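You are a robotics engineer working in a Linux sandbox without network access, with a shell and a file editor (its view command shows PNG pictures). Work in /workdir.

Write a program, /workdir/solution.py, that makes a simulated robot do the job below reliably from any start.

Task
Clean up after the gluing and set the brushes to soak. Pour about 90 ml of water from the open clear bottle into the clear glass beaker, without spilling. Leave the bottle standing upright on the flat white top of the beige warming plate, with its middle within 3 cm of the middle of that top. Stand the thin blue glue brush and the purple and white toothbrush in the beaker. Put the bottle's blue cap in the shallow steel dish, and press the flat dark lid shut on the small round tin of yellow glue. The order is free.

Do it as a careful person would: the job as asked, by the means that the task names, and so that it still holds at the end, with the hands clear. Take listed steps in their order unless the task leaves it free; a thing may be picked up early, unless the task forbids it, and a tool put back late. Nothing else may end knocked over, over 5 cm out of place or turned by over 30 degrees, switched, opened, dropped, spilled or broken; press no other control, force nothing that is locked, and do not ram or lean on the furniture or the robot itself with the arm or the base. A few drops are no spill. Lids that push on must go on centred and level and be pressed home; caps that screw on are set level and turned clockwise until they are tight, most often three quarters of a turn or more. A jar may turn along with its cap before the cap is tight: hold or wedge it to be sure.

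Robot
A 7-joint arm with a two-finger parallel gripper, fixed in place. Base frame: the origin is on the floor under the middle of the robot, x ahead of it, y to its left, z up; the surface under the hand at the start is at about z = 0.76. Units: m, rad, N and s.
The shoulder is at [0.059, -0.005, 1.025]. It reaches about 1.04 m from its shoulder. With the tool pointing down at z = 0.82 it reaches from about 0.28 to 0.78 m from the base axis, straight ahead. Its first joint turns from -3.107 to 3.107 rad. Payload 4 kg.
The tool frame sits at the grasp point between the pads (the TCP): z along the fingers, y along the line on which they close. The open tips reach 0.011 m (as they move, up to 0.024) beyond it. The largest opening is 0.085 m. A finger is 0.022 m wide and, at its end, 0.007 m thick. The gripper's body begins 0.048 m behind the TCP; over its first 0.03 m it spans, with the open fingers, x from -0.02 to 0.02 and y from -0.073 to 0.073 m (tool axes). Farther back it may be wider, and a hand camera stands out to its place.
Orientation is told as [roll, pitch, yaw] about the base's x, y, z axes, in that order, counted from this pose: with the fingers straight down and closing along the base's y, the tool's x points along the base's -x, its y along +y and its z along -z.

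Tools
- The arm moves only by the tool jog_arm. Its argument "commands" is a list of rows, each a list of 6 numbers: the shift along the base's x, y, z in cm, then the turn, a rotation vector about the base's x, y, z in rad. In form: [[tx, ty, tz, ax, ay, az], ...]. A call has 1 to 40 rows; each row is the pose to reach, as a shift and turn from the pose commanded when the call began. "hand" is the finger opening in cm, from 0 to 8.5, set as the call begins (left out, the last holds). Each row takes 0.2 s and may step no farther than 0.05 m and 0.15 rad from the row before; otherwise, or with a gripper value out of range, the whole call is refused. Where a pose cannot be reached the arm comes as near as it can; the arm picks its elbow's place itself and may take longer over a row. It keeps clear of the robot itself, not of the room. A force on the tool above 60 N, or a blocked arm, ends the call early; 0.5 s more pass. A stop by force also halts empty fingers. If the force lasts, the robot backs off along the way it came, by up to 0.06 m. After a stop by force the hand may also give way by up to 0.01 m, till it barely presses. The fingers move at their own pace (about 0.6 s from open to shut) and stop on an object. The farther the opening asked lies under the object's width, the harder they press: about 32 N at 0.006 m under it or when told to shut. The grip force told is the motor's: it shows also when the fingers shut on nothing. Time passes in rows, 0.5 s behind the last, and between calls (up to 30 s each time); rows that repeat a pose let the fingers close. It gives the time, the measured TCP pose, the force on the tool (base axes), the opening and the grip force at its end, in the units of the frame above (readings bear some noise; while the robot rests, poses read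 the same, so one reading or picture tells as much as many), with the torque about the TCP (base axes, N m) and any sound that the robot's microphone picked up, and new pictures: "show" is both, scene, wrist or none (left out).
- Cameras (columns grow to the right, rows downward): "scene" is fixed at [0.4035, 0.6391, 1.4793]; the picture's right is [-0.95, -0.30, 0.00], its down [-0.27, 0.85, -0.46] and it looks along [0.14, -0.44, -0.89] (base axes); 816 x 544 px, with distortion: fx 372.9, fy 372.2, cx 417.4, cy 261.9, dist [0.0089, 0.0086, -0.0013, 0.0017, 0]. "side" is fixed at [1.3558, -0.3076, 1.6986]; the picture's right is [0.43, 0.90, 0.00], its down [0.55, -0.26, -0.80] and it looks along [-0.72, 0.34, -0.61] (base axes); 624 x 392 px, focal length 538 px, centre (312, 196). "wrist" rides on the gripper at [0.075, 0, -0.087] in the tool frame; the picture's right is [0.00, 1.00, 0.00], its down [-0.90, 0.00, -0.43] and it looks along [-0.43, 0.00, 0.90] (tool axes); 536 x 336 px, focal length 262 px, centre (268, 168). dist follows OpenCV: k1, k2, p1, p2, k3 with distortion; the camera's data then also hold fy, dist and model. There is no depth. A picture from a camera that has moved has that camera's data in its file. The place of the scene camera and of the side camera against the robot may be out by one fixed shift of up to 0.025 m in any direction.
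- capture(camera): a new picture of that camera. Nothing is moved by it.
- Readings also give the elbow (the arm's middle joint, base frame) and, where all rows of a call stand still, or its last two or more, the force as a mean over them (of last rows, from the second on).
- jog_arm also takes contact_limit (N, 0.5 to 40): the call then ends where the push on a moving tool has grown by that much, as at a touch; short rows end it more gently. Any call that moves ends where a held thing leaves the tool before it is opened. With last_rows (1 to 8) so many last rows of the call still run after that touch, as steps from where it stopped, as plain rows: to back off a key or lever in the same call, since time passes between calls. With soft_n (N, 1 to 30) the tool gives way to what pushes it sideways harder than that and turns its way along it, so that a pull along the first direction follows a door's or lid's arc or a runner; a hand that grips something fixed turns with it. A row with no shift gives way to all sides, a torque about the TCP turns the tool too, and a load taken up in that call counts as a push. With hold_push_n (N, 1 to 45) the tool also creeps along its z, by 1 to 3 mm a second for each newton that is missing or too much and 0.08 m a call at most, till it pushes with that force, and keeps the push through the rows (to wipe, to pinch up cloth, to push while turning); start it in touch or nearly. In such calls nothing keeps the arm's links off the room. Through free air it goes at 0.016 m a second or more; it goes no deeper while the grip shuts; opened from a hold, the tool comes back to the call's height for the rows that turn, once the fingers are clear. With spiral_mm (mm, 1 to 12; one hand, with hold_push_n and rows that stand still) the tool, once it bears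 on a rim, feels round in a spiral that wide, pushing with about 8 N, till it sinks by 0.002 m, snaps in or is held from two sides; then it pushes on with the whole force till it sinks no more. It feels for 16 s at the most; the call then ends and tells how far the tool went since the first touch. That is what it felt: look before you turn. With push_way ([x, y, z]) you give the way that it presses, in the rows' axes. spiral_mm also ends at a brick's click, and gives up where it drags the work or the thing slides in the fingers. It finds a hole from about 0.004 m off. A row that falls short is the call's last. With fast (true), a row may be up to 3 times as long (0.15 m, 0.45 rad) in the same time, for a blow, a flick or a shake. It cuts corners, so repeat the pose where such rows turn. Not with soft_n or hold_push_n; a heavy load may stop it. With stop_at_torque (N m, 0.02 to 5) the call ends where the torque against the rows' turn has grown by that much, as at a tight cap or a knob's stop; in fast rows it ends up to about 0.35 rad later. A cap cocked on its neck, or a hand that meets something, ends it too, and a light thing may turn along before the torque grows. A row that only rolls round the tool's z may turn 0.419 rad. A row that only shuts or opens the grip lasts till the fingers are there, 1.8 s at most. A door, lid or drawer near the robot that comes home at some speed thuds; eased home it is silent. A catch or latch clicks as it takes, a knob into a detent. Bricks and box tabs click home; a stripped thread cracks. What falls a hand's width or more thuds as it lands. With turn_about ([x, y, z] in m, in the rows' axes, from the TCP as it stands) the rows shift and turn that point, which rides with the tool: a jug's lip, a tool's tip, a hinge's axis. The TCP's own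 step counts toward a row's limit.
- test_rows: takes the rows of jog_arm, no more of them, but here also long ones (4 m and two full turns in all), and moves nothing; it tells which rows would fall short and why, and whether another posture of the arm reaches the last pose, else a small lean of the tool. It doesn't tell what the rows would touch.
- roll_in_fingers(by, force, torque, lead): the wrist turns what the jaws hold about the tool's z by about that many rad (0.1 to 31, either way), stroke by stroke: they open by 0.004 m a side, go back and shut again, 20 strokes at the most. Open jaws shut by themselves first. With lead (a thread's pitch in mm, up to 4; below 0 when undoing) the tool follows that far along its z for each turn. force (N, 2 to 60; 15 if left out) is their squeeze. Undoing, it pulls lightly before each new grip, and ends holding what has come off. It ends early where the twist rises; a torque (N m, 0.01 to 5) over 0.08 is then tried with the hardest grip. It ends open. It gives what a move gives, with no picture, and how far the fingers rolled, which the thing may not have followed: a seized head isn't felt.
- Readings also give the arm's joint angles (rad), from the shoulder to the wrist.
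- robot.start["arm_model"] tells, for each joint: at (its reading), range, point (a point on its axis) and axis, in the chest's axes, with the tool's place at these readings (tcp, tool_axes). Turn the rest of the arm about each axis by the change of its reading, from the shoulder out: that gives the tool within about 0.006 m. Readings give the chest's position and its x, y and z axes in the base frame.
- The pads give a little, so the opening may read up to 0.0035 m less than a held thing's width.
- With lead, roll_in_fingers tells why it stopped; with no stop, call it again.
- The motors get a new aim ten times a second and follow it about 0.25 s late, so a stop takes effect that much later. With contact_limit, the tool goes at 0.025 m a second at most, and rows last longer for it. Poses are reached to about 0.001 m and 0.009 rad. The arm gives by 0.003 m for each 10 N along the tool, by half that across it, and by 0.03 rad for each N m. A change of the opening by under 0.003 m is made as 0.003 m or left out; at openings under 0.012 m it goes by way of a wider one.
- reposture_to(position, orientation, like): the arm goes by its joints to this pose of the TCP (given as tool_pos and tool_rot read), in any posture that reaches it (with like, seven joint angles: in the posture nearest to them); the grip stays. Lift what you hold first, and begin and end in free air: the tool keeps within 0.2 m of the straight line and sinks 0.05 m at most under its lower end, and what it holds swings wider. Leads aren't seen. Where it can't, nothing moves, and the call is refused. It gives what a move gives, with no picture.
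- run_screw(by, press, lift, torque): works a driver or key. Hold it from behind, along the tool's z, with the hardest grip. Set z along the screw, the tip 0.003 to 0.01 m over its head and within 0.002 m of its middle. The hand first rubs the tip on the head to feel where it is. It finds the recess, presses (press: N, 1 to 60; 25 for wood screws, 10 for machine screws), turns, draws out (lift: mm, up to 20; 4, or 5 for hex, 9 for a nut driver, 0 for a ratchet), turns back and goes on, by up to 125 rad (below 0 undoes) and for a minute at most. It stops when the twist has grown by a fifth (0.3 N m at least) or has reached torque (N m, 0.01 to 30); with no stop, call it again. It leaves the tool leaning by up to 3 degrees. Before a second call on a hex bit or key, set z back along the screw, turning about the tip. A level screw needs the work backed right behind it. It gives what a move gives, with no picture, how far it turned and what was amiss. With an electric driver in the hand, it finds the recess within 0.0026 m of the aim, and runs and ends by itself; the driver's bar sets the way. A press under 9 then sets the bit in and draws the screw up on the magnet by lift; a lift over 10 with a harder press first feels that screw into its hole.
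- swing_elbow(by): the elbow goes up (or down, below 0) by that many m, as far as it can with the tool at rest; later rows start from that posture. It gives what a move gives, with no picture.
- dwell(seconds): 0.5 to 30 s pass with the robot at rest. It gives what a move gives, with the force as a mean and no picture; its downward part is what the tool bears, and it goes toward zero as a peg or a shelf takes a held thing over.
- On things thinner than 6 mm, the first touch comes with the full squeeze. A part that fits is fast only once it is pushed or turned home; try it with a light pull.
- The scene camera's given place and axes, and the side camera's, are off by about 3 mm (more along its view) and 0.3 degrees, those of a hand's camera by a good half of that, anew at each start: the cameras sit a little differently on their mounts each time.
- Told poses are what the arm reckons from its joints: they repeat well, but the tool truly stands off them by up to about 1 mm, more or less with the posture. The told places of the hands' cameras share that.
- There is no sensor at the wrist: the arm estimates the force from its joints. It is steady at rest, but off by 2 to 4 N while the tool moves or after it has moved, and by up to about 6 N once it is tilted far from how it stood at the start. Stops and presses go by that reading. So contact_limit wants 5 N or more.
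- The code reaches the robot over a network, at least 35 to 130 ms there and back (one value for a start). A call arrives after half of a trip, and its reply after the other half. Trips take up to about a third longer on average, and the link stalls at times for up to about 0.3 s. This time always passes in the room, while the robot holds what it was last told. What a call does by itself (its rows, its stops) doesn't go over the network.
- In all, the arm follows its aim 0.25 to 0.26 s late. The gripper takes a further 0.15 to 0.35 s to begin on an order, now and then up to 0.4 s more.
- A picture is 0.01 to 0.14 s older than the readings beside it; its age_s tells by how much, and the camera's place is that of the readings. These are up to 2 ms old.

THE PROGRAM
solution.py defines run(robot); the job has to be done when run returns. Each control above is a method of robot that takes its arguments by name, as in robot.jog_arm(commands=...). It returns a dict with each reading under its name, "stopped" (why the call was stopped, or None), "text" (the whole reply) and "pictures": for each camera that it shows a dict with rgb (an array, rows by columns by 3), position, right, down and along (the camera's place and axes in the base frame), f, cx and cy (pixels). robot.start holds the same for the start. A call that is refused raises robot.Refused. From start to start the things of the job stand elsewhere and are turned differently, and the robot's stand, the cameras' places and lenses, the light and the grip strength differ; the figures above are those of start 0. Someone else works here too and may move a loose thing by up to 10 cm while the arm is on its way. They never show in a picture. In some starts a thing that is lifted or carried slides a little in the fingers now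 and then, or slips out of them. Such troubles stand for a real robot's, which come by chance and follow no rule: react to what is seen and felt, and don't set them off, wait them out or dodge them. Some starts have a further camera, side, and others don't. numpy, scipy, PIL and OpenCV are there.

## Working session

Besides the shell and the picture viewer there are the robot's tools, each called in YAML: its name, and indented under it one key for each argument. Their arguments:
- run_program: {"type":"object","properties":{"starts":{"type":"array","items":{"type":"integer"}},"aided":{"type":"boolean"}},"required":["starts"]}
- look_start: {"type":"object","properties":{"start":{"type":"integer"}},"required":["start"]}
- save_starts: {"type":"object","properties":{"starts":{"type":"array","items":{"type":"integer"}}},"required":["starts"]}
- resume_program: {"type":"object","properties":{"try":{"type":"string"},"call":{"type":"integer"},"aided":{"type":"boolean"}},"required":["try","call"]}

Start 0 reads:
t: 0.0
tool_pos: [0.426, 0.1729, 1.0902]
tool_rot: [0.0, 0.0, 0.0]
force: [0.0, 0.0, 0.0]
wrist_torque: [0.0, 0.0, 0.0]
finger_gap: 0.0851
finger_force: 0.0
joint angles: [-0.11, 0.302, -0.757, 1.443, 0.208, 1.477, 2.496]
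elbow: [0.1799, -0.0198, 1.4279]
chest position: [0.0001, -0.0, 1.0249]
chest axes: [[1.0, -0.0002, 0.0], [0.0002, 1.0, 0.0], [0.0, 0.0, 1.0]]
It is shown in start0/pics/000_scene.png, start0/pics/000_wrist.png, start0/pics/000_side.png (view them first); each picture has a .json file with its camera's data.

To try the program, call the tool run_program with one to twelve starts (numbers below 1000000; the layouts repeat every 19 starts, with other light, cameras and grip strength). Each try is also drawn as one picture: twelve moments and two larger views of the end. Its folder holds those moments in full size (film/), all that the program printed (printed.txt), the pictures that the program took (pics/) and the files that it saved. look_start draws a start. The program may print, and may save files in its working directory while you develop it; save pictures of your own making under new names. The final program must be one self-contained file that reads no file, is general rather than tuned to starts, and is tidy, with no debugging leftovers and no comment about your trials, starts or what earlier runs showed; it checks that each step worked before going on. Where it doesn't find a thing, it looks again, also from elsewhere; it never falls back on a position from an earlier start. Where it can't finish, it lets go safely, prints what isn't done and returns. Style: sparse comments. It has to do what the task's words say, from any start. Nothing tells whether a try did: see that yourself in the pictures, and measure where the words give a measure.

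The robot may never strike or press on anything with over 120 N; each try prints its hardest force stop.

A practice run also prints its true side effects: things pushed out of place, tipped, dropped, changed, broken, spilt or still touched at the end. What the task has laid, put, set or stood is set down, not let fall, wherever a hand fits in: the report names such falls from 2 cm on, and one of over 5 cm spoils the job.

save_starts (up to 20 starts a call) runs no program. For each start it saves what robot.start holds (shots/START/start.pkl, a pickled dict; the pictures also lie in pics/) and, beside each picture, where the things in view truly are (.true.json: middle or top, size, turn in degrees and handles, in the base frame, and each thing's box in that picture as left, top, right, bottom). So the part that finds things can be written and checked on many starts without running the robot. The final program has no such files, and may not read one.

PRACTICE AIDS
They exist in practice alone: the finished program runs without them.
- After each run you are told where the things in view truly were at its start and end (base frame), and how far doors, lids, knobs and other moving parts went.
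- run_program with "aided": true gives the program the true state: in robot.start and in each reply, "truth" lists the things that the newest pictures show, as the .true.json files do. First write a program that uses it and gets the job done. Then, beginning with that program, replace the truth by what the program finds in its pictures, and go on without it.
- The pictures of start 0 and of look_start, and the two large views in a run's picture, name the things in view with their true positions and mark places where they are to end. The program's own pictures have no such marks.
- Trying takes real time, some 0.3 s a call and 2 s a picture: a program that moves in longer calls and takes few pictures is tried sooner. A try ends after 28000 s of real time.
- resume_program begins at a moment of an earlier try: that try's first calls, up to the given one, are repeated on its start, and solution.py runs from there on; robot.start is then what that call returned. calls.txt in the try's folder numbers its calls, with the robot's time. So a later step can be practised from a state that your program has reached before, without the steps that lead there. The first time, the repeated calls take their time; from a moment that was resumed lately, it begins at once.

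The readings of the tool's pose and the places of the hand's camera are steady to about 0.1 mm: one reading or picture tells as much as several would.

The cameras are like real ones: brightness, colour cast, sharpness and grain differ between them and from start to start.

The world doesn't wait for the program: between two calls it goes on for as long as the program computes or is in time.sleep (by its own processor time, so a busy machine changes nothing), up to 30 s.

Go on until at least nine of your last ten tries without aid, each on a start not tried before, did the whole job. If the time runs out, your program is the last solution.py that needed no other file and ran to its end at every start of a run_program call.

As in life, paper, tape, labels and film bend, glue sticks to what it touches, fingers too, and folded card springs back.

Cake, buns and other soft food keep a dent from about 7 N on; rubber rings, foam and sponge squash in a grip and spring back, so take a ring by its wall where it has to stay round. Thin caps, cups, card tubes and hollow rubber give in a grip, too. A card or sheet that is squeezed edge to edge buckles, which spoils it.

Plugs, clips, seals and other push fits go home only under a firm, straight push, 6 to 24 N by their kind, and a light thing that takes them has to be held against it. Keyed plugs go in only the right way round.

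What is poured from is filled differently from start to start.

```bash
cd /workdir; ls -laR . | head -50; cat start0/pics/*.json; nproc; free -g; python3 -c "import cv2, scipy, numpy, PIL; print(cv2.__version__, scipy.__version__, numpy.__version__, PIL.__version__)"; pip list 2>/dev/null
```

```text
.:
total 16
drwxr-xr-x  4 agent agent 4096 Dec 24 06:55 .
drwxr-xr-x 22 root  root  4096 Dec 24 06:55 ..
drwxr-xr-x  2 agent agent 4096 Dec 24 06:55 pics
drwxr-xr-x  3 agent agent 4096 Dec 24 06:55 start0

./pics:
total 8
drwxr-xr-x 2 agent agent 4096 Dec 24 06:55 .
drwxr-xr-x 4 agent agent 4096 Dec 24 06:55 ..

./start0:
total 12
drwxr-xr-x 3 agent agent 4096 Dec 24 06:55 .
drwxr-xr-x 4 agent agent 4096 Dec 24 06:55 ..
drwxr-xr-x 2 agent agent 4096 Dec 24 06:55 pics

./start0/pics:
total 1364
drwxr-xr-x 2 agent agent   4096 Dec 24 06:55 .
drwxr-xr-x 3 agent agent   4096 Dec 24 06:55 ..
-rw-r--r-- 1 agent agent    276 Jan  1  1970 000_scene.json
-rw-r--r-- 1 agent agent 726086 Jan  1  1970 000_scene.png
-rw-r--r-- 1 agent agent    198 Jan  1  1970 000_side.json
-rw-r--r-- 1 agent agent 349388 Jan  1  1970 000_side.png
-rw-r--r-- 1 agent agent    191 Jan  1  1970 000_wrist.json
-rw-r--r-- 1 agent agent 292940 Jan  1  1970 000_wrist.png
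{"position": [0.4035, 0.6391, 1.4793], "right": [-0.9525, -0.3045, 0.0], "down": [-0.2701, 0.8452, -0.4612], "along": [0.1404, -0.4393, -0.8873], "f": 372.9, "cx": 417.4, "cy": 261.9, "fy": 372.2, "dist": [0.0089, 0.0086, -0.0013, 0.0017, 0], "model": "radial", "age_s": 0.09}{"position": [1.3558, -0.3076, 1.6986], "right": [0.4321, 0.9018, 0.0], "down": [0.5462, -0.2617, -0.7957], "along": [-0.7176, 0.3438, -0.6057], "f": 538.5, "cx": 312.0, "cy": 196.0, "age_s": 0.081}{"position": [0.3509, 0.1731, 1.1772], "right": [0.0, 1.0, -0.0011], "down": [0.9024, 0.0004, 0.431], "along": [0.431, -0.0011, -0.9024], "f": 262.4, "cx": 268.0, "cy": 168.0, "age_s": 0.034}2
               total        used        free      shared  buff/cache   available
Mem:               3           0           3           0           0           3
Swap:              0           0           0
4.12.0 1.16.1 2.3.5 12.3.0
```

View /workdir/start0/pics/000_scene.png

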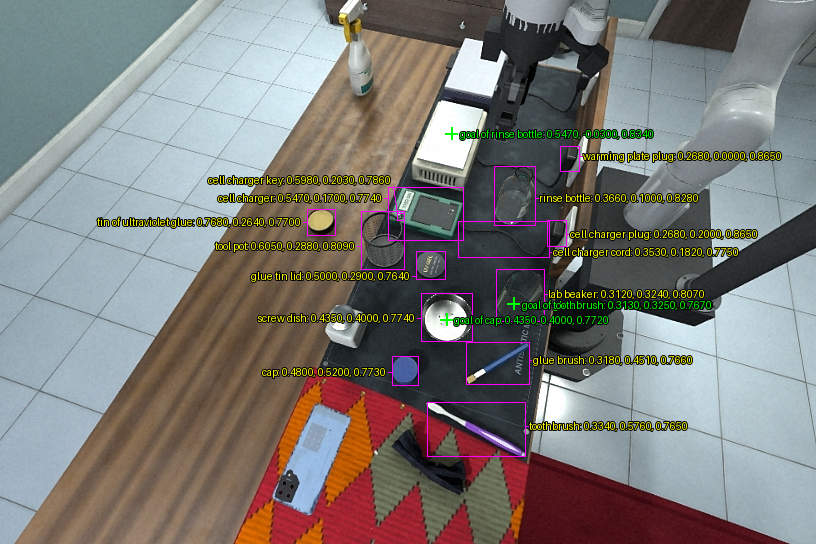

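View /workdir/start0/pics/000_wrist.png

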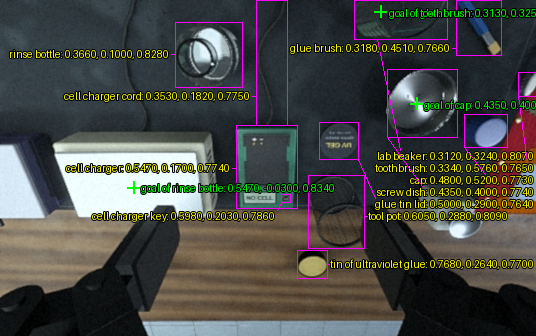

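View /workdir/start0/pics/000_side.png

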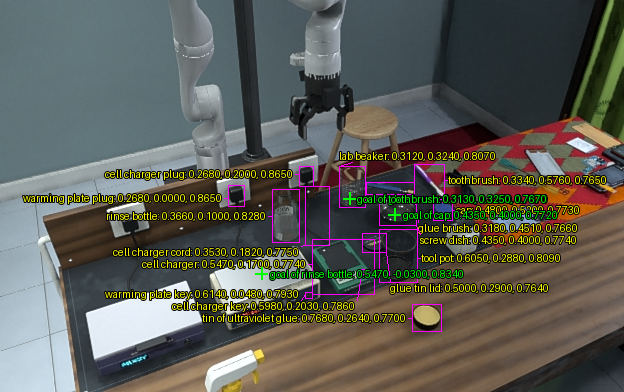

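save_starts:
  starts: [0,1,2,3,4,5,6,7,8,9,10,11,12,13,14,15,16,17,18]

```text
shots/0: start.pkl, pics/000_scene.true.json, pics/000_wrist.true.json, pics/000_side.true.json
shots/1: start.pkl, pics/000_scene.true.json, pics/000_wrist.true.json, pics/000_side.true.json
shots/2: start.pkl, pics/000_scene.true.json, pics/000_wrist.true.json, pics/000_side.true.json
shots/3: start.pkl, pics/000_scene.true.json, pics/000_wrist.true.json, pics/000_side.true.json
shots/4: start.pkl, pics/000_scene.true.json, pics/000_wrist.true.json, pics/000_side.true.json
shots/5: start.pkl, pics/000_scene.true.json, pics/000_wrist.true.json, pics/000_side.true.json
shots/6: start.pkl, pics/000_scene.true.json, pics/000_wrist.true.json, pics/000_side.true.json
shots/7: start.pkl, pics/000_scene.true.json, pics/000_wrist.true.json, pics/000_side.true.json
shots/8: start.pkl, pics/000_scene.true.json, pics/000_wrist.true.json, pics/000_side.true.json
shots/9: start.pkl, pics/000_scene.true.json, pics/000_wrist.true.json, pics/000_side.true.json
shots/10: start.pkl, pics/000_scene.true.json, pics/000_wrist.true.json, pics/000_side.true.json
shots/11: start.pkl, pics/000_scene.true.json, pics/000_wrist.true.json, pics/000_side.true.json
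shots/12: start.pkl, pics/000_scene.true.json, pics/000_wrist.true.json, pics/000_side.true.json
shots/13: start.pkl, pics/000_scene.true.json, pics/000_wrist.true.json, pics/000_side.true.json
shots/14: start.pkl, pics/000_scene.true.json, pics/000_wrist.true.json, pics/000_side.true.json
shots/15: start.pkl, pics/000_scene.true.json, pics/000_wrist.true.json, pics/000_side.true.json
shots/16: start.pkl, pics/000_scene.true.json, pics/000_wrist.true.json, pics/000_side.true.json
shots/17: start.pkl, pics/000_scene.true.json, pics/000_wrist.true.json, pics/000_side.true.json
shots/18: start.pkl, pics/000_scene.true.json, pics/000_wrist.true.json, pics/000_side.true.json
```

```bash
cd /workdir; ls -R shots/0; cat shots/0/pics/000_scene.true.json; echo; python3 -c "
import pickle
s=pickle.load(open('shots/0/start.pkl','rb'))
for k,v in s.items():
    if k=='pictures':
        for c,p in v.items(): print(c,{a:(b if a!='rgb' else b.shape) for a,b in p.items()})
    else: print(k,repr(v))
"
```

```text
shots/0:
pics
start.pkl

shots/0/pics:
000_scene.json
000_scene.png
000_scene.true.json
000_side.json
000_side.png
000_side.true.json
000_wrist.json
000_wrist.png
000_wrist.true.json
{"time_s": 0.0, "things": [{"name": "rinse bottle", "centre": [0.366, 0.1, 0.828], "size": [0.07, 0.07, 0.136], "yaw": -100.0, "tilt": 0, "foot_top_z": [0.76, 0.896], "box": [494, 166, 535, 225]}, {"name": "lab beaker", "centre": [0.312, 0.324, 0.807], "size": [0.075, 0.071, 0.095], "yaw": 52.0, "tilt": 0, "foot_top_z": [0.76, 0.855], "box": [496, 269, 544, 321]}, {"name": "warming plate", "top": [0.547, -0.03, 0.834], "size": [0.2, 0.11], "yaw": -90.0}, {"name": "glue brush", "centre": [0.318, 0.451, 0.766], "size": [0.138, 0.012, 0.012], "yaw": 47.0, "tilt": 0, "foot_top_z": [0.76, 0.772], "box":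 [466, 342, 529, 384]}, {"name": "toothbrush", "centre": [0.334, 0.576, 0.765], "size": [0.184, 0.014, 0.015], "yaw": -9.0, "tilt": 2, "foot_top_z": [0.755, 0.776], "box": [427, 402, 525, 456]}, {"name": "cap", "centre": [0.48, 0.52, 0.773], "size": [0.047, 0.047, 0.026], "yaw": -90.0, "tilt": 0, "foot_top_z": [0.76, 0.786], "box": [392, 356, 418, 385]}, {"name": "screw dish", "centre": [0.435, 0.4, 0.774], "size": [0.1, 0.097, 0.028], "yaw": -90.0, "tilt": 0, "foot_top_z": [0.76, 0.788], "box": [421, 293, 472, 341]}, {"name": "tin of ultraviolet glue", "centre": [0.768, 0.264, 0.77], "size": [0.06, 0.06, 0.02], "yaw": -113.0, "tilt": 0, "foot_top_z": [0.76, 0.78], "box": [307, 209, 335, 235]}, {"name": "cell charger plug", "centre": [0.268, 0.2, 0.865], "size": [0.036, 0.04, 0.043], "yaw": 90.0, "tilt": 90, "foot_top_z": [0.845, 0.885], "box": [547, 220, 566, 246]}, {"name": "warming plate plug", "centre": [0.268, 0.0, 0.865], "size": [0.036, 0.04, 0.043], "yaw": 90.0, "tilt": 90, "foot_top_z": [0.845, 0.885], "box": [560, 146, 579, 171]}, {"name": "cell charger cord", "centre": [0.353, 0.182, 0.775], "corners": [[0.469, 0.17, 0.772], [0.28, 0.202, 0.792], [0.279, 0.199, 0.821], [0.469, 0.17, 0.772]], "top_z": 0.835, "box": [458, 221, 549, 257]}, {"name": "cell charger", "centre": [0.547, 0.17, 0.774], "size": [0.096, 0.15, 0.028], "yaw": 90.0, "tilt": 0, "foot_top_z": [0.76, 0.787], "box": [388, 187, 463, 240]}, {"name": "cell charger key", "centre": [0.598, 0.203, 0.786], "handles": [[0.598, 0.203, 0.787]], "moves": "slides", "axis": [0.0, 0.0, -1.0], "now": -0.0, "shut_open": [0.0, 0.002], "box": [397, 213, 404, 220]}, {"name": "glue tin lid", "centre": [0.5, 0.29, 0.764], "size": [0.063, 0.063, 0.008], "yaw": -90.0, "tilt": 0, "foot_top_z": [0.76, 0.768], "box": [416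, 251, 445, 279]}, {"name": "tool pot", "centre": [0.605, 0.288, 0.809], "size": [0.08, 0.08, 0.098], "yaw": -90.0, "tilt": 0, "foot_top_z": [0.76, 0.858], "box": [361, 211, 404, 269]}, {"name": "warming plate key", "centre": [0.614, 0.048, 0.793], "handles": [[0.616, 0.048, 0.793]], "moves": "slides", "axis": [-1.0, 0.0, 0.0], "now": -0.0, "shut_open": [0.0, 0.002]}]}
stopped None
text 't: 0.0\ntool_pos: [0.426, 0.1729, 1.0902]\ntool_rot: [0.0, 0.0, 0.0]\nforce: [0.0, 0.0, 0.0]\nwrist_torque: [0.0, 0.0, 0.0]\nfinger_gap: 0.0851\nfinger_force: 0.0\njoint angles: [-0.11, 0.302, -0.757, 1.443, 0.208, 1.477, 2.496]\nelbow: [0.1799, -0.0198, 1.4279]\nchest position: [0.0001, -0.0, 1.0249]\nchest axes: [[1.0, -0.0002, 0.0], [0.0002, 1.0, 0.0], [0.0, 0.0, 1.0]]'
t 0.0
tool_pos [0.426, 0.1729, 1.0902]
tool_rot [0.0, 0.0, 0.0]
force [0.0, 0.0, 0.0]
wrist_torque [0.0, 0.0, 0.0]
finger_gap 0.0851
finger_force 0.0
joint angles [-0.11, 0.302, -0.757, 1.443, 0.208, 1.477, 2.496]
elbow [0.1799, -0.0198, 1.4279]
chest position [0.0001, -0.0, 1.0249]
chest axes [[1.0, -0.0002, 0.0], [0.0002, 1.0, 0.0], [0.0, 0.0, 1.0]]
scene {'position': array([0.4035, 0.6391, 1.4793]), 'right': array([-0.9525, -0.3045,  0.    ]), 'down': array([-0.2701,  0.8452, -0.4612]), 'along': array([ 0.1404, -0.4393, -0.8873]), 'f': 372.9, 'cx': 417.4, 'cy': 261.9, 'fy': 372.2, 'dist': array([ 0.0089,  0.0086, -0.0013,  0.0017,  0.    ]), 'model': 'radial', 'age_s': 0.09, 'rgb': (544, 816, 3)}
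wrist {'position': array([0.3509, 0.1731, 1.1772]), 'right': array([ 0.    ,  1.    , -0.0011]), 'down': array([9.024e-01, 4.000e-04, 4.310e-01]), 'along': array([ 0.431 , -0.0011, -0.9024]), 'f': 262.4, 'cx': 268.0, 'cy': 168.0, 'age_s': 0.034, 'rgb': (336, 536, 3)}
side {'position': array([ 1.3558, -0.3076,  1.6986]), 'right': array([0.4321, 0.9018, 0.    ]), 'down': array([ 0.5462, -0.2617, -0.7957]), 'along': array([-0.7176,  0.3438, -0.6057]), 'f': 538.5, 'cx': 312.0, 'cy': 196.0, 'age_s': 0.081, 'rgb': (392, 624, 3)}
arm_model {'at': [-0.10961, 0.30212, -0.75817, 1.44391, 0.20735, 1.47707, 2.49652], 'range': [[-3.05433, 3.05433], [-2.19911, 2.19911], [-3.05433, 3.05433], [0.03491, 2.53073], [-3.05433, 3.05433], [-2.04204, 2.04204], [-3.05433, 3.05433]], 'point': [[0.06, 0.0, -0.1284], [0.0594, -0.0053, 0.0], [0.1209, -0.0185, 0.2008], [0.1795, -0.0203, 0.403], [0.3417, 0.1095, 0.3848], [0.4259, 0.1731, 0.3749], [0.4258, 0.1732, 0.2074]], 'axis': [[0.0, 0.0, 1.0], [0.1094, 0.994, 0.0], [-0.2958, 0.0326, -0.9547], [-0.5731, 0.7936, 0.2046], [-0.7955, -0.5986, 0.0936], [-0.6013, 0.799, -0.0004], [-0.0003, 0.0003, 1.0]], 'slides': [False, False, False, False, False, False, False], 'tcp': [0.4258, 0.1731, 0.0654], 'tool_axes': [[-1.0, 0.0, -0.0003], [0.0, 1.0, -0.0003], [0.0003, -0.0003, -1.0]]}
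```

```bash
cd /workdir; python3 -c "
import pickle,json,numpy as np
names=['rinse bottle','lab beaker','warming plate','glue brush','toothbrush','cap','screw dish','tin of ultraviolet glue','glue tin lid','tool pot','cell charger','cell charger plug']
T={}
for i in range(19):
    d={}
    for c in ['scene','wrist','side']:
        for t in json.load(open(f'shots/{i}/pics/000_{c}.true.json'))['things']: d[t['name']]=t
    T[i]=d
alln=set(n for i in T for n in T[i]); print(alln)
for n in names:
    print(n)
    for i in range(19):
        t=T[i].get(n)
        if t: print('  ',i,t.get('centre',t.get('top')),t.get('size'),t.get('yaw'),t.get('tilt'),t.get('foot_top_z'))
        else: print('  ',i,None)
for i in range(19):
    s=pickle.load(open(f'shots/{i}/start.pkl','rb'))
    print(i,s['tool_pos'],s['tool_rot'],s['chest position'],list(s['pictures']),s['pictures']['scene']['position'],s['pictures']['scene']['along'],s['pictures']['scene']['f'],s['pictures']['wrist']['f'],s['pictures']['wrist']['rgb'].shape)
"
```

```text
{'warming plate cord', 'warming plate plug', 'alcohol dish', 'glue brush', 'glue tin lid', 'alcohol dispenser', 'cell charger cord', 'rinse bottle', 'warming plate', 'cell charger key', 'tool pot', 'warming plate dial', 'lab beaker', 'warming plate key', 'toothbrush', 'cap', 'cell charger', 'tin of ultraviolet glue', 'cell charger plug', 'black wiping cloth', 'screw dish'}
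rinse bottle
   0 [0.366, 0.1, 0.828] [0.07, 0.07, 0.136] -100.0 0 [0.76, 0.896]
   1 [0.506, 0.276, 0.828] [0.07, 0.07, 0.136] -27.0 0 [0.76, 0.896]
   2 [0.311, 0.159, 0.828] [0.07, 0.07, 0.136] 124.0 0 [0.76, 0.896]
   3 [0.4, 0.162, 0.828] [0.07, 0.07, 0.136] -140.0 0 [0.76, 0.896]
   4 [0.321, 0.047, 0.828] [0.07, 0.07, 0.136] -15.0 0 [0.76, 0.896]
   5 [0.264, 0.294, 0.828] [0.07, 0.07, 0.136] 59.0 0 [0.76, 0.896]
   6 [0.452, 0.37, 0.828] [0.07, 0.07, 0.136] -175.0 0 [0.76, 0.896]
   7 [0.303, -0.398, 0.828] [0.07, 0.07, 0.136] -129.0 0 [0.76, 0.896]
   8 [0.385, -0.215, 0.828] [0.07, 0.07, 0.136] -118.0 0 [0.76, 0.896]
   9 [0.326, 0.062, 0.828] [0.07, 0.07, 0.136] -62.0 0 [0.76, 0.896]
   10 [0.306, 0.19, 0.828] [0.07, 0.07, 0.136] 71.0 0 [0.76, 0.896]
   11 [0.345, 0.227, 0.828] [0.07, 0.07, 0.136] -66.0 0 [0.76, 0.896]
   12 [0.225, 0.214, 0.828] [0.07, 0.07, 0.136] -115.0 0 [0.76, 0.896]
   13 [0.294, 0.208, 0.828] [0.07, 0.07, 0.136] 48.0 0 [0.76, 0.896]
   14 [0.345, -0.004, 0.828] [0.07, 0.07, 0.136] -102.0 0 [0.76, 0.896]
   15 [0.333, 0.265, 0.828] [0.07, 0.07, 0.136] 54.0 0 [0.76, 0.896]
   16 [0.267, 0.22, 0.828] [0.07, 0.07, 0.136] -4.0 0 [0.76, 0.896]
   17 [0.438, 0.184, 0.828] [0.07, 0.07, 0.136] 114.0 0 [0.76, 0.896]
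   18 [0.295, -0.006, 0.828] [0.07, 0.07, 0.136] 54.0 0 [0.76, 0.896]
lab beaker
   0 [0.312, 0.324, 0.807] [0.075, 0.071, 0.095] 52.0 0 [0.76, 0.855]
   1 [0.381, 0.263, 0.807] [0.075, 0.071, 0.095] -7.0 0 [0.76, 0.855]
   2 [0.248, 0.3, 0.807] [0.075, 0.071, 0.095] 59.0 0 [0.76, 0.855]
   3 [0.269, 0.289, 0.807] [0.075, 0.071, 0.095] 74.0 0 [0.76, 0.855]
   4 [0.27, 0.392, 0.807] [0.075, 0.071, 0.095] -90.0 0 [0.76, 0.855]
   5 [0.253, 0.394, 0.807] [0.075, 0.071, 0.095] 179.0 0 [0.76, 0.855]
   6 [0.219, 0.595, 0.807] [0.075, 0.071, 0.095] -72.0 0 [0.76, 0.855]
   7 [0.271, -0.188, 0.807] [0.075, 0.071, 0.095] -107.0 0 [0.76, 0.855]
   8 [0.295, 0.12, 0.807] [0.075, 0.071, 0.095] -135.0 0 [0.76, 0.855]
   9 [0.33, 0.221, 0.807] [0.075, 0.071, 0.095] -178.0 0 [0.76, 0.855]
   10 [0.269, 0.357, 0.807] [0.075, 0.071, 0.095] -60.0 0 [0.76, 0.855]
   11 [0.235, 0.367, 0.807] [0.075, 0.071, 0.095] 164.0 0 [0.76, 0.855]
   12 [0.254, 0.345, 0.807] [0.075, 0.071, 0.095] 69.0 0 [0.76, 0.855]
   13 [0.293, 0.346, 0.807] [0.075, 0.071, 0.095] -147.0 0 [0.76, 0.855]
   14 [0.273, 0.325, 0.807] [0.075, 0.071, 0.095] 81.0 0 [0.76, 0.855]
   15 [0.249, 0.466, 0.807] [0.075, 0.071, 0.095] 63.0 0 [0.76, 0.855]
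   16 [0.223, 0.407, 0.807] [0.075, 0.071, 0.095] -60.0 0 [0.76, 0.855]
   17 [0.318, 0.5, 0.807] [0.075, 0.071, 0.095] -176.0 0 [0.76, 0.855]
   18 [0.291, 0.249, 0.807] [0.075, 0.071, 0.095] 52.0 0 [0.76, 0.855]
warming plate
   0 [0.547, -0.03, 0.834] [0.2, 0.11] -90.0 None None
   1 [0.647, -0.08, 0.834] [0.2, 0.11] -90.0 None None
   2 [0.497, -0.13, 0.834] [0.2, 0.11] -90.0 None None
   3 [0.547, -0.13, 0.834] [0.2, 0.11] -90.0 None None
   4 [0.497, -0.08, 0.834] [0.2, 0.11] -90.0 None None
   5 [0.497, -0.03, 0.834] [0.2, 0.11] -90.0 None None
   6 [0.497, -0.08, 0.797] [0.22, 0.13, 0.074] 90.0 0 [0.76, 0.834]
   7 [0.547, -0.53, 0.834] [0.2, 0.11] -90.0 None None
   8 [0.547, -0.33, 0.834] [0.2, 0.11] -90.0 None None
   9 [0.597, -0.28, 0.834] [0.2, 0.11] -90.0 None None
   10 [0.547, -0.13, 0.797] [0.22, 0.13, 0.074] 90.0 0 [0.76, 0.834]
   11 [0.497, -0.08, 0.834] [0.2, 0.11] -90.0 None None
   12 [0.497, -0.13, 0.834] [0.2, 0.11] -90.0 None None
   13 [0.547, -0.13, 0.834] [0.2, 0.11] -90.0 None None
   14 [0.547, -0.33, 0.834] [0.2, 0.11] -90.0 None None
   15 [0.497, -0.03, 0.797] [0.22, 0.13, 0.074] 90.0 0 [0.76, 0.834]
   16 [0.497, -0.08, 0.834] [0.2, 0.11] -90.0 None None
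   17 [0.597, -0.13, 0.834] [0.2, 0.11] -90.0 None None
   18 [0.547, -0.13, 0.834] [0.2, 0.11] -90.0 None None
glue brush
   0 [0.318, 0.451, 0.766] [0.138, 0.012, 0.012] 47.0 0 [0.76, 0.772]
   1 [0.627, 0.471, 0.766] [0.138, 0.012, 0.012] 89.0 0 [0.76, 0.772]
   2 [0.557, 0.433, 0.766] [0.138, 0.012, 0.012] 175.0 0 [0.76, 0.772]
   3 [0.543, 0.388, 0.766] [0.138, 0.012, 0.012] -85.0 0 [0.76, 0.772]
   4 [0.664, 0.204, 0.766] [0.138, 0.012, 0.012] -52.0 0 [0.76, 0.772]
   5 [0.475, 0.57, 0.766] [0.138, 0.012, 0.012] -88.0 0 [0.76, 0.772]
   6 [0.64, 0.461, 0.766] [0.138, 0.012, 0.012] -103.0 0 [0.76, 0.772]
   7 [0.589, -0.134, 0.766] [0.138, 0.012, 0.012] -17.0 0 [0.76, 0.772]
   8 [0.595, 0.1, 0.766] [0.138, 0.012, 0.012] 13.0 0 [0.76, 0.772]
   9 [0.765, 0.251, 0.766] [0.138, 0.012, 0.012] -132.0 0 [0.76, 0.772]
   10 [0.584, 0.278, 0.766] [0.138, 0.012, 0.012] 0.0 0 [0.76, 0.772]
   11 [0.631, 0.4, 0.766] [0.138, 0.012, 0.012] -103.0 0 [0.76, 0.772]
   12 [0.546, 0.294, 0.766] [0.138, 0.012, 0.012] -13.0 0 [0.76, 0.772]
   13 [0.679, 0.373, 0.766] [0.138, 0.012, 0.012] -89.0 0 [0.76, 0.772]
   14 [0.53, 0.121, 0.766] [0.138, 0.012, 0.012] -84.0 0 [0.76, 0.772]
   15 [0.498, 0.446, 0.766] [0.138, 0.012, 0.012] -98.0 0 [0.76, 0.772]
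   16 [0.716, 0.301, 0.766] [0.138, 0.012, 0.012] 149.0 0 [0.76, 0.772]
   17 [0.58, 0.321, 0.766] [0.138, 0.012, 0.012] -84.0 0 [0.76, 0.772]
   18 [0.735, 0.204, 0.766] [0.138, 0.012, 0.012] -135.0 0 [0.76, 0.772]
toothbrush
   0 [0.334, 0.576, 0.765] [0.184, 0.014, 0.015] -9.0 2 [0.755, 0.776]
   1 [0.44, 0.49, 0.765] [0.184, 0.014, 0.015] 0.0 2 [0.755, 0.776]
   2 [0.28, 0.426, 0.765] [0.184, 0.014, 0.015] -157.0 2 [0.755, 0.776]
   3 [0.34, 0.44, 0.765] [0.184, 0.014, 0.015] 0.0 2 [0.755, 0.776]
   4 [0.299, 0.495, 0.765] [0.184, 0.014, 0.015] 17.0 2 [0.755, 0.776]
   5 [0.269, 0.552, 0.765] [0.184, 0.014, 0.015] -144.0 2 [0.755, 0.776]
   6 [0.286, 0.479, 0.765] [0.184, 0.014, 0.015] 5.0 2 [0.755, 0.776]
   7 [0.34, 0.04, 0.765] [0.184, 0.014, 0.015] 0.0 2 [0.755, 0.776]
   8 [0.339, 0.266, 0.765] [0.184, 0.014, 0.015] -4.0 2 [0.755, 0.776]
   9 [0.39, 0.29, 0.765] [0.184, 0.014, 0.015] 0.0 2 [0.755, 0.776]
   10 [0.34, 0.44, 0.765] [0.184, 0.014, 0.015] 0.0 2 [0.755, 0.776]
   11 [0.287, 0.499, 0.765] [0.184, 0.014, 0.015] -177.0 2 [0.755, 0.776]
   12 [0.29, 0.44, 0.765] [0.184, 0.014, 0.015] 0.0 2 [0.755, 0.776]
   13 [0.351, 0.471, 0.765] [0.184, 0.014, 0.015] -9.0 2 [0.755, 0.776]
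   14 [0.34, 0.24, 0.765] [0.184, 0.014, 0.015] 0.0 2 [0.755, 0.776]
   15 [0.29, 0.54, 0.765] [0.184, 0.014, 0.015] 0.0 2 [0.755, 0.776]
   16 [0.29, 0.49, 0.765] [0.184, 0.014, 0.015] 0.0 2 [0.755, 0.776]
   17 [0.39, 0.44, 0.765] [0.184, 0.014, 0.015] 0.0 2 [0.755, 0.776]
   18 [0.34, 0.44, 0.765] [0.184, 0.014, 0.015] 0.0 2 [0.755, 0.776]
cap
   0 [0.48, 0.52, 0.773] [0.047, 0.047, 0.026] -90.0 0 [0.76, 0.786]
   1 [0.58, 0.47, 0.773] [0.047, 0.047, 0.026] -90.0 0 [0.76, 0.786]
   2 [0.43, 0.42, 0.773] [0.047, 0.047, 0.026] -90.0 0 [0.76, 0.786]
   3 [0.48, 0.42, 0.773] [0.047, 0.047, 0.026] -90.0 0 [0.76, 0.786]
   4 [0.43, 0.47, 0.773] [0.047, 0.047, 0.026] -90.0 0 [0.76, 0.786]
   5 [0.43, 0.52, 0.773] [0.047, 0.047, 0.026] -90.0 0 [0.76, 0.786]
   6 [0.43, 0.47, 0.773] [0.047, 0.047, 0.026] -90.0 0 [0.76, 0.786]
   7 [0.48, 0.02, 0.773] [0.047, 0.047, 0.026] -90.0 0 [0.76, 0.786]
   8 [0.48, 0.22, 0.773] [0.047, 0.047, 0.026] -90.0 0 [0.76, 0.786]
   9 [0.53, 0.27, 0.773] [0.047, 0.047, 0.026] -90.0 0 [0.76, 0.786]
   10 [0.48, 0.42, 0.773] [0.047, 0.047, 0.026] -90.0 0 [0.76, 0.786]
   11 [0.43, 0.47, 0.773] [0.047, 0.047, 0.026] -90.0 0 [0.76, 0.786]
   12 [0.43, 0.42, 0.773] [0.047, 0.047, 0.026] -90.0 0 [0.76, 0.786]
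   13 [0.48, 0.42, 0.773] [0.047, 0.047, 0.026] -90.0 0 [0.76, 0.786]
   14 [0.48, 0.22, 0.773] [0.047, 0.047, 0.026] -90.0 0 [0.76, 0.786]
   15 [0.43, 0.52, 0.773] [0.047, 0.047, 0.026] -90.0 0 [0.76, 0.786]
   16 [0.43, 0.47, 0.773] [0.047, 0.047, 0.026] -90.0 0 [0.76, 0.786]
   17 [0.53, 0.42, 0.773] [0.047, 0.047, 0.026] -90.0 0 [0.76, 0.786]
   18 [0.48, 0.42, 0.773] [0.047, 0.047, 0.026] -90.0 0 [0.76, 0.786]
screw dish
   0 [0.435, 0.4, 0.774] [0.1, 0.097, 0.028] -90.0 0 [0.76, 0.788]
   1 [0.421, 0.395, 0.774] [0.1, 0.097, 0.028] -166.0 0 [0.76, 0.788]
   2 [0.385, 0.3, 0.774] [0.1, 0.097, 0.028] -90.0 0 [0.76, 0.788]
   3 [0.444, 0.306, 0.774] [0.1, 0.097, 0.028] 50.0 0 [0.76, 0.788]
   4 [0.329, 0.259, 0.774] [0.1, 0.097, 0.028] -54.0 0 [0.76, 0.788]
   5 [0.385, 0.4, 0.774] [0.1, 0.097, 0.028] -90.0 0 [0.76, 0.788]
   6 [0.344, 0.362, 0.774] [0.1, 0.097, 0.028] 173.0 0 [0.76, 0.788]
   7 [0.435, -0.1, 0.774] [0.1, 0.097, 0.028] -90.0 0 [0.76, 0.788]
   8 [0.435, 0.1, 0.774] [0.1, 0.097, 0.028] -90.0 0 [0.76, 0.788]
   9 [0.443, 0.049, 0.774] [0.1, 0.097, 0.028] 9.0 0 [0.76, 0.788]
   10 [0.394, 0.312, 0.774] [0.1, 0.097, 0.028] -105.0 0 [0.76, 0.788]
   11 [0.365, 0.381, 0.774] [0.1, 0.097, 0.028] -94.0 0 [0.76, 0.788]
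   12 [0.385, 0.3, 0.774] [0.1, 0.097, 0.028] -90.0 0 [0.76, 0.788]
   13 [0.439, 0.318, 0.774] [0.1, 0.097, 0.028] -82.0 0 [0.76, 0.788]
   14 [0.348, 0.146, 0.774] [0.1, 0.097, 0.028] 92.0 0 [0.76, 0.788]
   15 [0.397, 0.411, 0.774] [0.1, 0.097, 0.028] -4.0 0 [0.76, 0.788]
   16 [0.417, 0.373, 0.774] [0.1, 0.097, 0.028] -97.0 0 [0.76, 0.788]
   17 [0.486, 0.314, 0.774] [0.1, 0.097, 0.028] 96.0 0 [0.76, 0.788]
   18 [0.435, 0.3, 0.774] [0.1, 0.097, 0.028] -90.0 0 [0.76, 0.788]
tin of ultraviolet glue
   0 [0.768, 0.264, 0.77] [0.06, 0.06, 0.02] -113.0 0 [0.76, 0.78]
   1 [0.86, 0.18, 0.77] [0.06, 0.06, 0.02] 72.0 0 [0.76, 0.78]
   2 [0.725, 0.34, 0.77] [0.06, 0.06, 0.02] -3.0 0 [0.76, 0.78]
   3 [0.716, 0.095, 0.77] [0.06, 0.06, 0.02] 63.0 0 [0.76, 0.78]
   4 [0.721, 0.338, 0.77] [0.06, 0.06, 0.02] -163.0 0 [0.76, 0.78]
   5 [0.643, 0.516, 0.77] [0.06, 0.06, 0.02] -144.0 0 [0.76, 0.78]
   6 [0.658, 0.191, 0.77] [0.06, 0.06, 0.02] -89.0 0 [0.76, 0.78]
   7 [0.771, 0.025, 0.77] [0.06, 0.06, 0.02] -119.0 0 [0.76, 0.78]
   8 [0.815, 0.188, 0.77] [0.06, 0.06, 0.02] -60.0 0 [0.76, 0.78]
   9 [0.766, -0.011, 0.77] [0.06, 0.06, 0.02] 38.0 0 [0.76, 0.78]
   10 [0.76, 0.137, 0.77] [0.06, 0.06, 0.02] -55.0 0 [0.76, 0.78]
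   11 [0.725, 0.298, 0.77] [0.06, 0.06, 0.02] 72.0 0 [0.76, 0.78]
   12 [0.659, 0.194, 0.77] [0.06, 0.06, 0.02] 85.0 0 [0.76, 0.78]
   13 [0.801, 0.138, 0.77] [0.06, 0.06, 0.02] 84.0 0 [0.76, 0.78]
   14 [0.796, 0.219, 0.77] [0.06, 0.06, 0.02] 62.0 0 [0.76, 0.78]
   15 [0.747, 0.441, 0.77] [0.06, 0.06, 0.02] -9.0 0 [0.76, 0.78]
   16 [0.769, 0.401, 0.77] [0.06, 0.06, 0.02] -52.0 0 [0.76, 0.78]
   17 [0.756, 0.129, 0.77] [0.06, 0.06, 0.02] 133.0 0 [0.76, 0.78]
   18 [0.699, 0.434, 0.77] [0.06, 0.06, 0.02] -140.0 0 [0.76, 0.78]
glue tin lid
   0 [0.5, 0.29, 0.764] [0.063, 0.063, 0.008] -90.0 0 [0.76, 0.768]
   1 None
   2 [0.45, 0.19, 0.764] [0.063, 0.063, 0.008] -90.0 0 [0.76, 0.768]
   3 None
   4 [0.45, 0.24, 0.764] [0.063, 0.063, 0.008] -90.0 0 [0.76, 0.768]
   5 [0.45, 0.29, 0.764] [0.063, 0.063, 0.008] -90.0 0 [0.76, 0.768]
   6 None
   7 None
   8 [0.5, -0.01, 0.764] [0.063, 0.063, 0.008] -90.0 0 [0.76, 0.768]
   9 None
   10 None
   11 None
   12 [0.45, 0.19, 0.764] [0.063, 0.063, 0.008] -90.0 0 [0.76, 0.768]
   13 [0.5, 0.19, 0.764] [0.063, 0.063, 0.008] -90.0 0 [0.76, 0.768]
   14 None
   15 None
   16 None
   17 [0.55, 0.19, 0.764] [0.063, 0.063, 0.008] -90.0 0 [0.76, 0.768]
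   18 None
tool pot
   0 [0.605, 0.288, 0.809] [0.08, 0.08, 0.098] -90.0 0 [0.76, 0.858]
   1 None
   2 None
   3 None
   4 [0.555, 0.238, 0.809] [0.08, 0.08, 0.098] -90.0 0 [0.76, 0.858]
   5 None
   6 None
   7 None
   8 [0.605, -0.012, 0.809] [0.08, 0.08, 0.098] -90.0 0 [0.76, 0.858]
   9 None
   10 None
   11 None
   12 [0.555, 0.188, 0.809] [0.08, 0.08, 0.098] -90.0 0 [0.76, 0.858]
   13 [0.605, 0.188, 0.809] [0.08, 0.08, 0.098] -90.0 0 [0.76, 0.858]
   14 None
   15 None
   16 None
   17 [0.655, 0.188, 0.809] [0.08, 0.08, 0.098] -90.0 0 [0.76, 0.858]
   18 None
cell charger
   0 [0.547, 0.17, 0.774] [0.096, 0.15, 0.028] 90.0 0 [0.76, 0.787]
   1 None
   2 None
   3 None
   4 [0.497, 0.12, 0.774] [0.096, 0.15, 0.028] 90.0 0 [0.76, 0.787]
   5 [0.497, 0.17, 0.774] [0.096, 0.15, 0.028] 90.0 0 [0.76, 0.787]
   6 [0.497, 0.12, 0.774] [0.096, 0.15, 0.028] 90.0 0 [0.76, 0.787]
   7 None
   8 [0.547, -0.13, 0.774] [0.096, 0.15, 0.028] 90.0 0 [0.76, 0.787]
   9 None
   10 [0.547, 0.07, 0.774] [0.096, 0.15, 0.028] 90.0 0 [0.76, 0.787]
   11 None
   12 [0.497, 0.07, 0.774] [0.096, 0.15, 0.028] 90.0 0 [0.76, 0.787]
   13 [0.547, 0.07, 0.774] [0.096, 0.15, 0.028] 90.0 0 [0.76, 0.787]
   14 None
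   15 [0.497, 0.17, 0.774] [0.096, 0.15, 0.028] 90.0 0 [0.76, 0.787]
   16 None
   17 [0.597, 0.07, 0.774] [0.096, 0.15, 0.028] 90.0 0 [0.76, 0.787]
   18 None
cell charger plug
   0 [0.268, 0.2, 0.865] [0.036, 0.04, 0.043] 90.0 90 [0.845, 0.885]
   1 [0.368, 0.15, 0.865] [0.036, 0.04, 0.043] 90.0 90 [0.845, 0.885]
   2 [0.218, 0.1, 0.865] [0.036, 0.04, 0.043] 90.0 90 [0.845, 0.885]
   3 [0.268, 0.1, 0.865] [0.036, 0.04, 0.043] 90.0 90 [0.845, 0.885]
   4 [0.218, 0.15, 0.865] [0.036, 0.04, 0.043] 90.0 90 [0.845, 0.885]
   5 [0.218, 0.2, 0.865] [0.036, 0.04, 0.043] 90.0 90 [0.845, 0.885]
   6 [0.218, 0.15, 0.865] [0.036, 0.04, 0.043] 90.0 90 [0.845, 0.885]
   7 None
   8 [0.268, -0.1, 0.865] [0.036, 0.04, 0.043] 90.0 90 [0.845, 0.885]
   9 [0.318, -0.05, 0.865] [0.036, 0.04, 0.043] 90.0 90 [0.845, 0.885]
   10 [0.268, 0.1, 0.865] [0.036, 0.04, 0.043] 90.0 90 [0.845, 0.885]
   11 [0.218, 0.15, 0.865] [0.036, 0.04, 0.043] 90.0 90 [0.845, 0.885]
   12 [0.218, 0.1, 0.865] [0.036, 0.04, 0.043] 90.0 90 [0.845, 0.885]
   13 [0.268, 0.1, 0.865] [0.036, 0.04, 0.043] 90.0 90 [0.845, 0.885]
   14 None
   15 [0.218, 0.2, 0.865] [0.036, 0.04, 0.043] 90.0 90 [0.845, 0.885]
   16 [0.218, 0.15, 0.865] [0.036, 0.04, 0.043] 90.0 90 [0.845, 0.885]
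   17 [0.318, 0.1, 0.865] [0.036, 0.04, 0.043] 90.0 90 [0.845, 0.885]
   18 [0.268, 0.1, 0.865] [0.036, 0.04, 0.043] 90.0 90 [0.845, 0.885]
0 [0.426, 0.1729, 1.0902] [0.0, 0.0, 0.0] [0.0001, -0.0, 1.0249] ['scene', 'wrist', 'side'] [0.4035 0.6391 1.4793] [ 0.1404 -0.4393 -0.8873] 372.9 262.4 (336, 536, 3)
1 [0.3701, 0.0685, 1.1486] [0.0, 0.0, 0.0] [-0.0002, 0.0, 1.0247] ['scene', 'wrist', 'side'] [0.3964 0.6318 1.3247] [-0.147  -0.7268 -0.671 ] 282.2 262.4 (336, 536, 3)
2 [0.2559, 0.3815, 1.0914] [-0.004, 0.003, -0.005] [-0.0001, -0.0001, 1.0249] ['scene', 'wrist', 'side'] [0.4028 0.6371 1.4803] [ 0.1103 -0.5182 -0.8481] 339.5 262.4 (336, 536, 3)
3 [0.1911, 0.3247, 1.1608] [0.0, -0.002, -0.005] [-0.0001, -0.0, 1.0248] ['scene', 'wrist', 'side'] [0.3979 0.6403 1.4785] [-0.0822 -0.3853 -0.9191] 336.4 262.4 (336, 536, 3)
4 [0.351, 0.1362, 1.1683] [-0.002, 0.0, -0.002] [-0.0001, 0.0001, 1.0247] ['scene', 'wrist', 'side'] [0.0662 0.5    1.4824] [ 6.480e-01  7.000e-04 -7.616e-01] 334.5 262.4 (336, 536, 3)
5 [0.3235, 0.1919, 1.1848] [0.0, 0.0, 0.0] [0.0001, 0.0, 1.0248] ['scene', 'wrist', 'side'] [0.0606 0.491  1.4807] [ 0.4217 -0.3624 -0.8312] 356.3 262.4 (336, 536, 3)
6 [0.3732, 0.05, 1.134] [0.0, -0.002, 0.0] [-0.0001, 0.0001, 1.0248] ['scene', 'wrist', 'side'] [0.0655 0.4999 1.4818] [ 0.6204 -0.0034 -0.7843] 347.5 262.4 (336, 536, 3)
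7 [0.4236, 0.0173, 1.1701] [0.002, -0.002, 0.001] [0.0001, -0.0001, 1.0249] ['scene', 'wrist', 'side'] [ 0.2354 -0.4916  1.3236] [ 0.6157  0.3363 -0.7126] 299.1 262.4 (336, 536, 3)
8 [0.3765, -0.0042, 1.1469] [0.0, 0.0, 0.0] [-0.0, -0.0001, 1.0249] ['scene', 'wrist', 'side'] [0.4015 0.6339 1.4825] [ 0.0583 -0.6456 -0.7615] 366.9 262.4 (336, 536, 3)
9 [0.3665, 0.2776, 1.1652] [0.0, 0.0, 0.0] [0.0001, 0.0001, 1.0248] ['scene', 'wrist', 'side'] [ 0.2332 -0.4833  1.3284] [ 0.5294  0.6701 -0.5203] 441.0 262.4 (336, 536, 3)
10 [0.4635, -0.0332, 1.1085] [0.0, 0.0, -0.002] [-0.0002, 0.0, 1.0247] ['scene', 'wrist', 'side'] [0.2251 0.634  1.483 ] [ 0.2041 -0.6394 -0.7413] 352.4 262.4 (336, 536, 3)
11 [0.1963, 0.3211, 1.1442] [0.0, 0.0, -0.001] [0.0, -0.0, 1.0246] ['scene', 'wrist', 'side'] [0.3992 0.6325 1.3237] [-0.0334 -0.699  -0.7144] 366.5 262.4 (336, 536, 3)
12 [0.4292, 0.1637, 1.0876] [0.0, 0.001, 0.0] [0.0, -0.0, 1.0248] ['scene', 'wrist', 'side'] [0.0529 0.4841 1.3224] [ 0.1167 -0.6339 -0.7645] 326.1 262.4 (336, 536, 3)
13 [0.3945, 0.2354, 1.162] [0.002, -0.002, 0.002] [-0.0002, -0.0, 1.0247] ['scene', 'wrist', 'side'] [0.0689 0.6455 1.4858] [ 0.7581 -0.1816 -0.6263] 357.5 262.4 (336, 536, 3)
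14 [0.2714, 0.2604, 1.1731] [0.0, 0.0, 0.0] [0.0001, 0.0, 1.0247] ['scene', 'wrist', 'side'] [0.0627 0.4847 1.3263] [ 0.5091 -0.6106 -0.6066] 385.2 262.4 (336, 536, 3)
15 [0.4559, 0.0608, 1.1167] [0.0, 0.001, 0.0] [-0.0001, -0.0, 1.0247] ['scene', 'wrist', 'side'] [0.2153 0.6359 1.4814] [-0.1898 -0.5631 -0.8043] 326.4 262.4 (336, 536, 3)
16 [0.2106, 0.3117, 1.1886] [0.0, 0.0, 0.0] [-0.0001, -0.0001, 1.0249] ['scene', 'wrist', 'side'] [0.4036 0.6315 1.3251] [ 0.142  -0.7407 -0.6567] 319.7 262.4 (336, 536, 3)
17 [0.3842, 0.2529, 1.1182] [0.0, 0.0, 0.0] [-0.0001, -0.0, 1.0246] ['scene', 'wrist', 'side'] [ 0.4049 -0.6313  1.4856] [ 0.1935  0.7478 -0.635 ] 427.0 262.4 (336, 536, 3)
18 [0.1865, 0.3274, 1.1734] [0.002, 0.0, -0.002] [-0.0001, 0.0, 1.0248] ['scene', 'wrist', 'side'] [0.3959 0.4935 1.4777] [-0.1648 -0.2599 -0.9515] 360.6 262.4 (336, 536, 3)
```

```bash
cd /workdir; mkdir -p v; cat > mont.py <<'E'
import pickle,sys,numpy as np,cv2
def mont(ims,cols):
    h=max(i.shape[0] for i in ims); w=max(i.shape[1] for i in ims)
    rows=(len(ims)+cols-1)//cols
    M=np.zeros((rows*h,cols*w,3),np.uint8)
    for k,i in enumerate(ims):
        M[k//cols*h:k//cols*h+i.shape[0],k%cols*w:k%cols*w+i.shape[1]]=i
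    return M
if __name__=='__main__':
  for g in range(5):
    ims=[]
    for i in range(g*4,min(19,g*4+4)):
        s=pickle.load(open(f'shots/{i}/start.pkl','rb'))
        im=s['pictures']['scene']['rgb'][:,:,::-1].copy()
        cv2.putText(im,str(i),(5,25),0,1,(0,255,255),2)
        ims.append(im)
    cv2.imwrite(f'v/sc{g}.jpg',mont(ims,2),[1,92])
E
python3 mont.py
```

```text
(no output)
```

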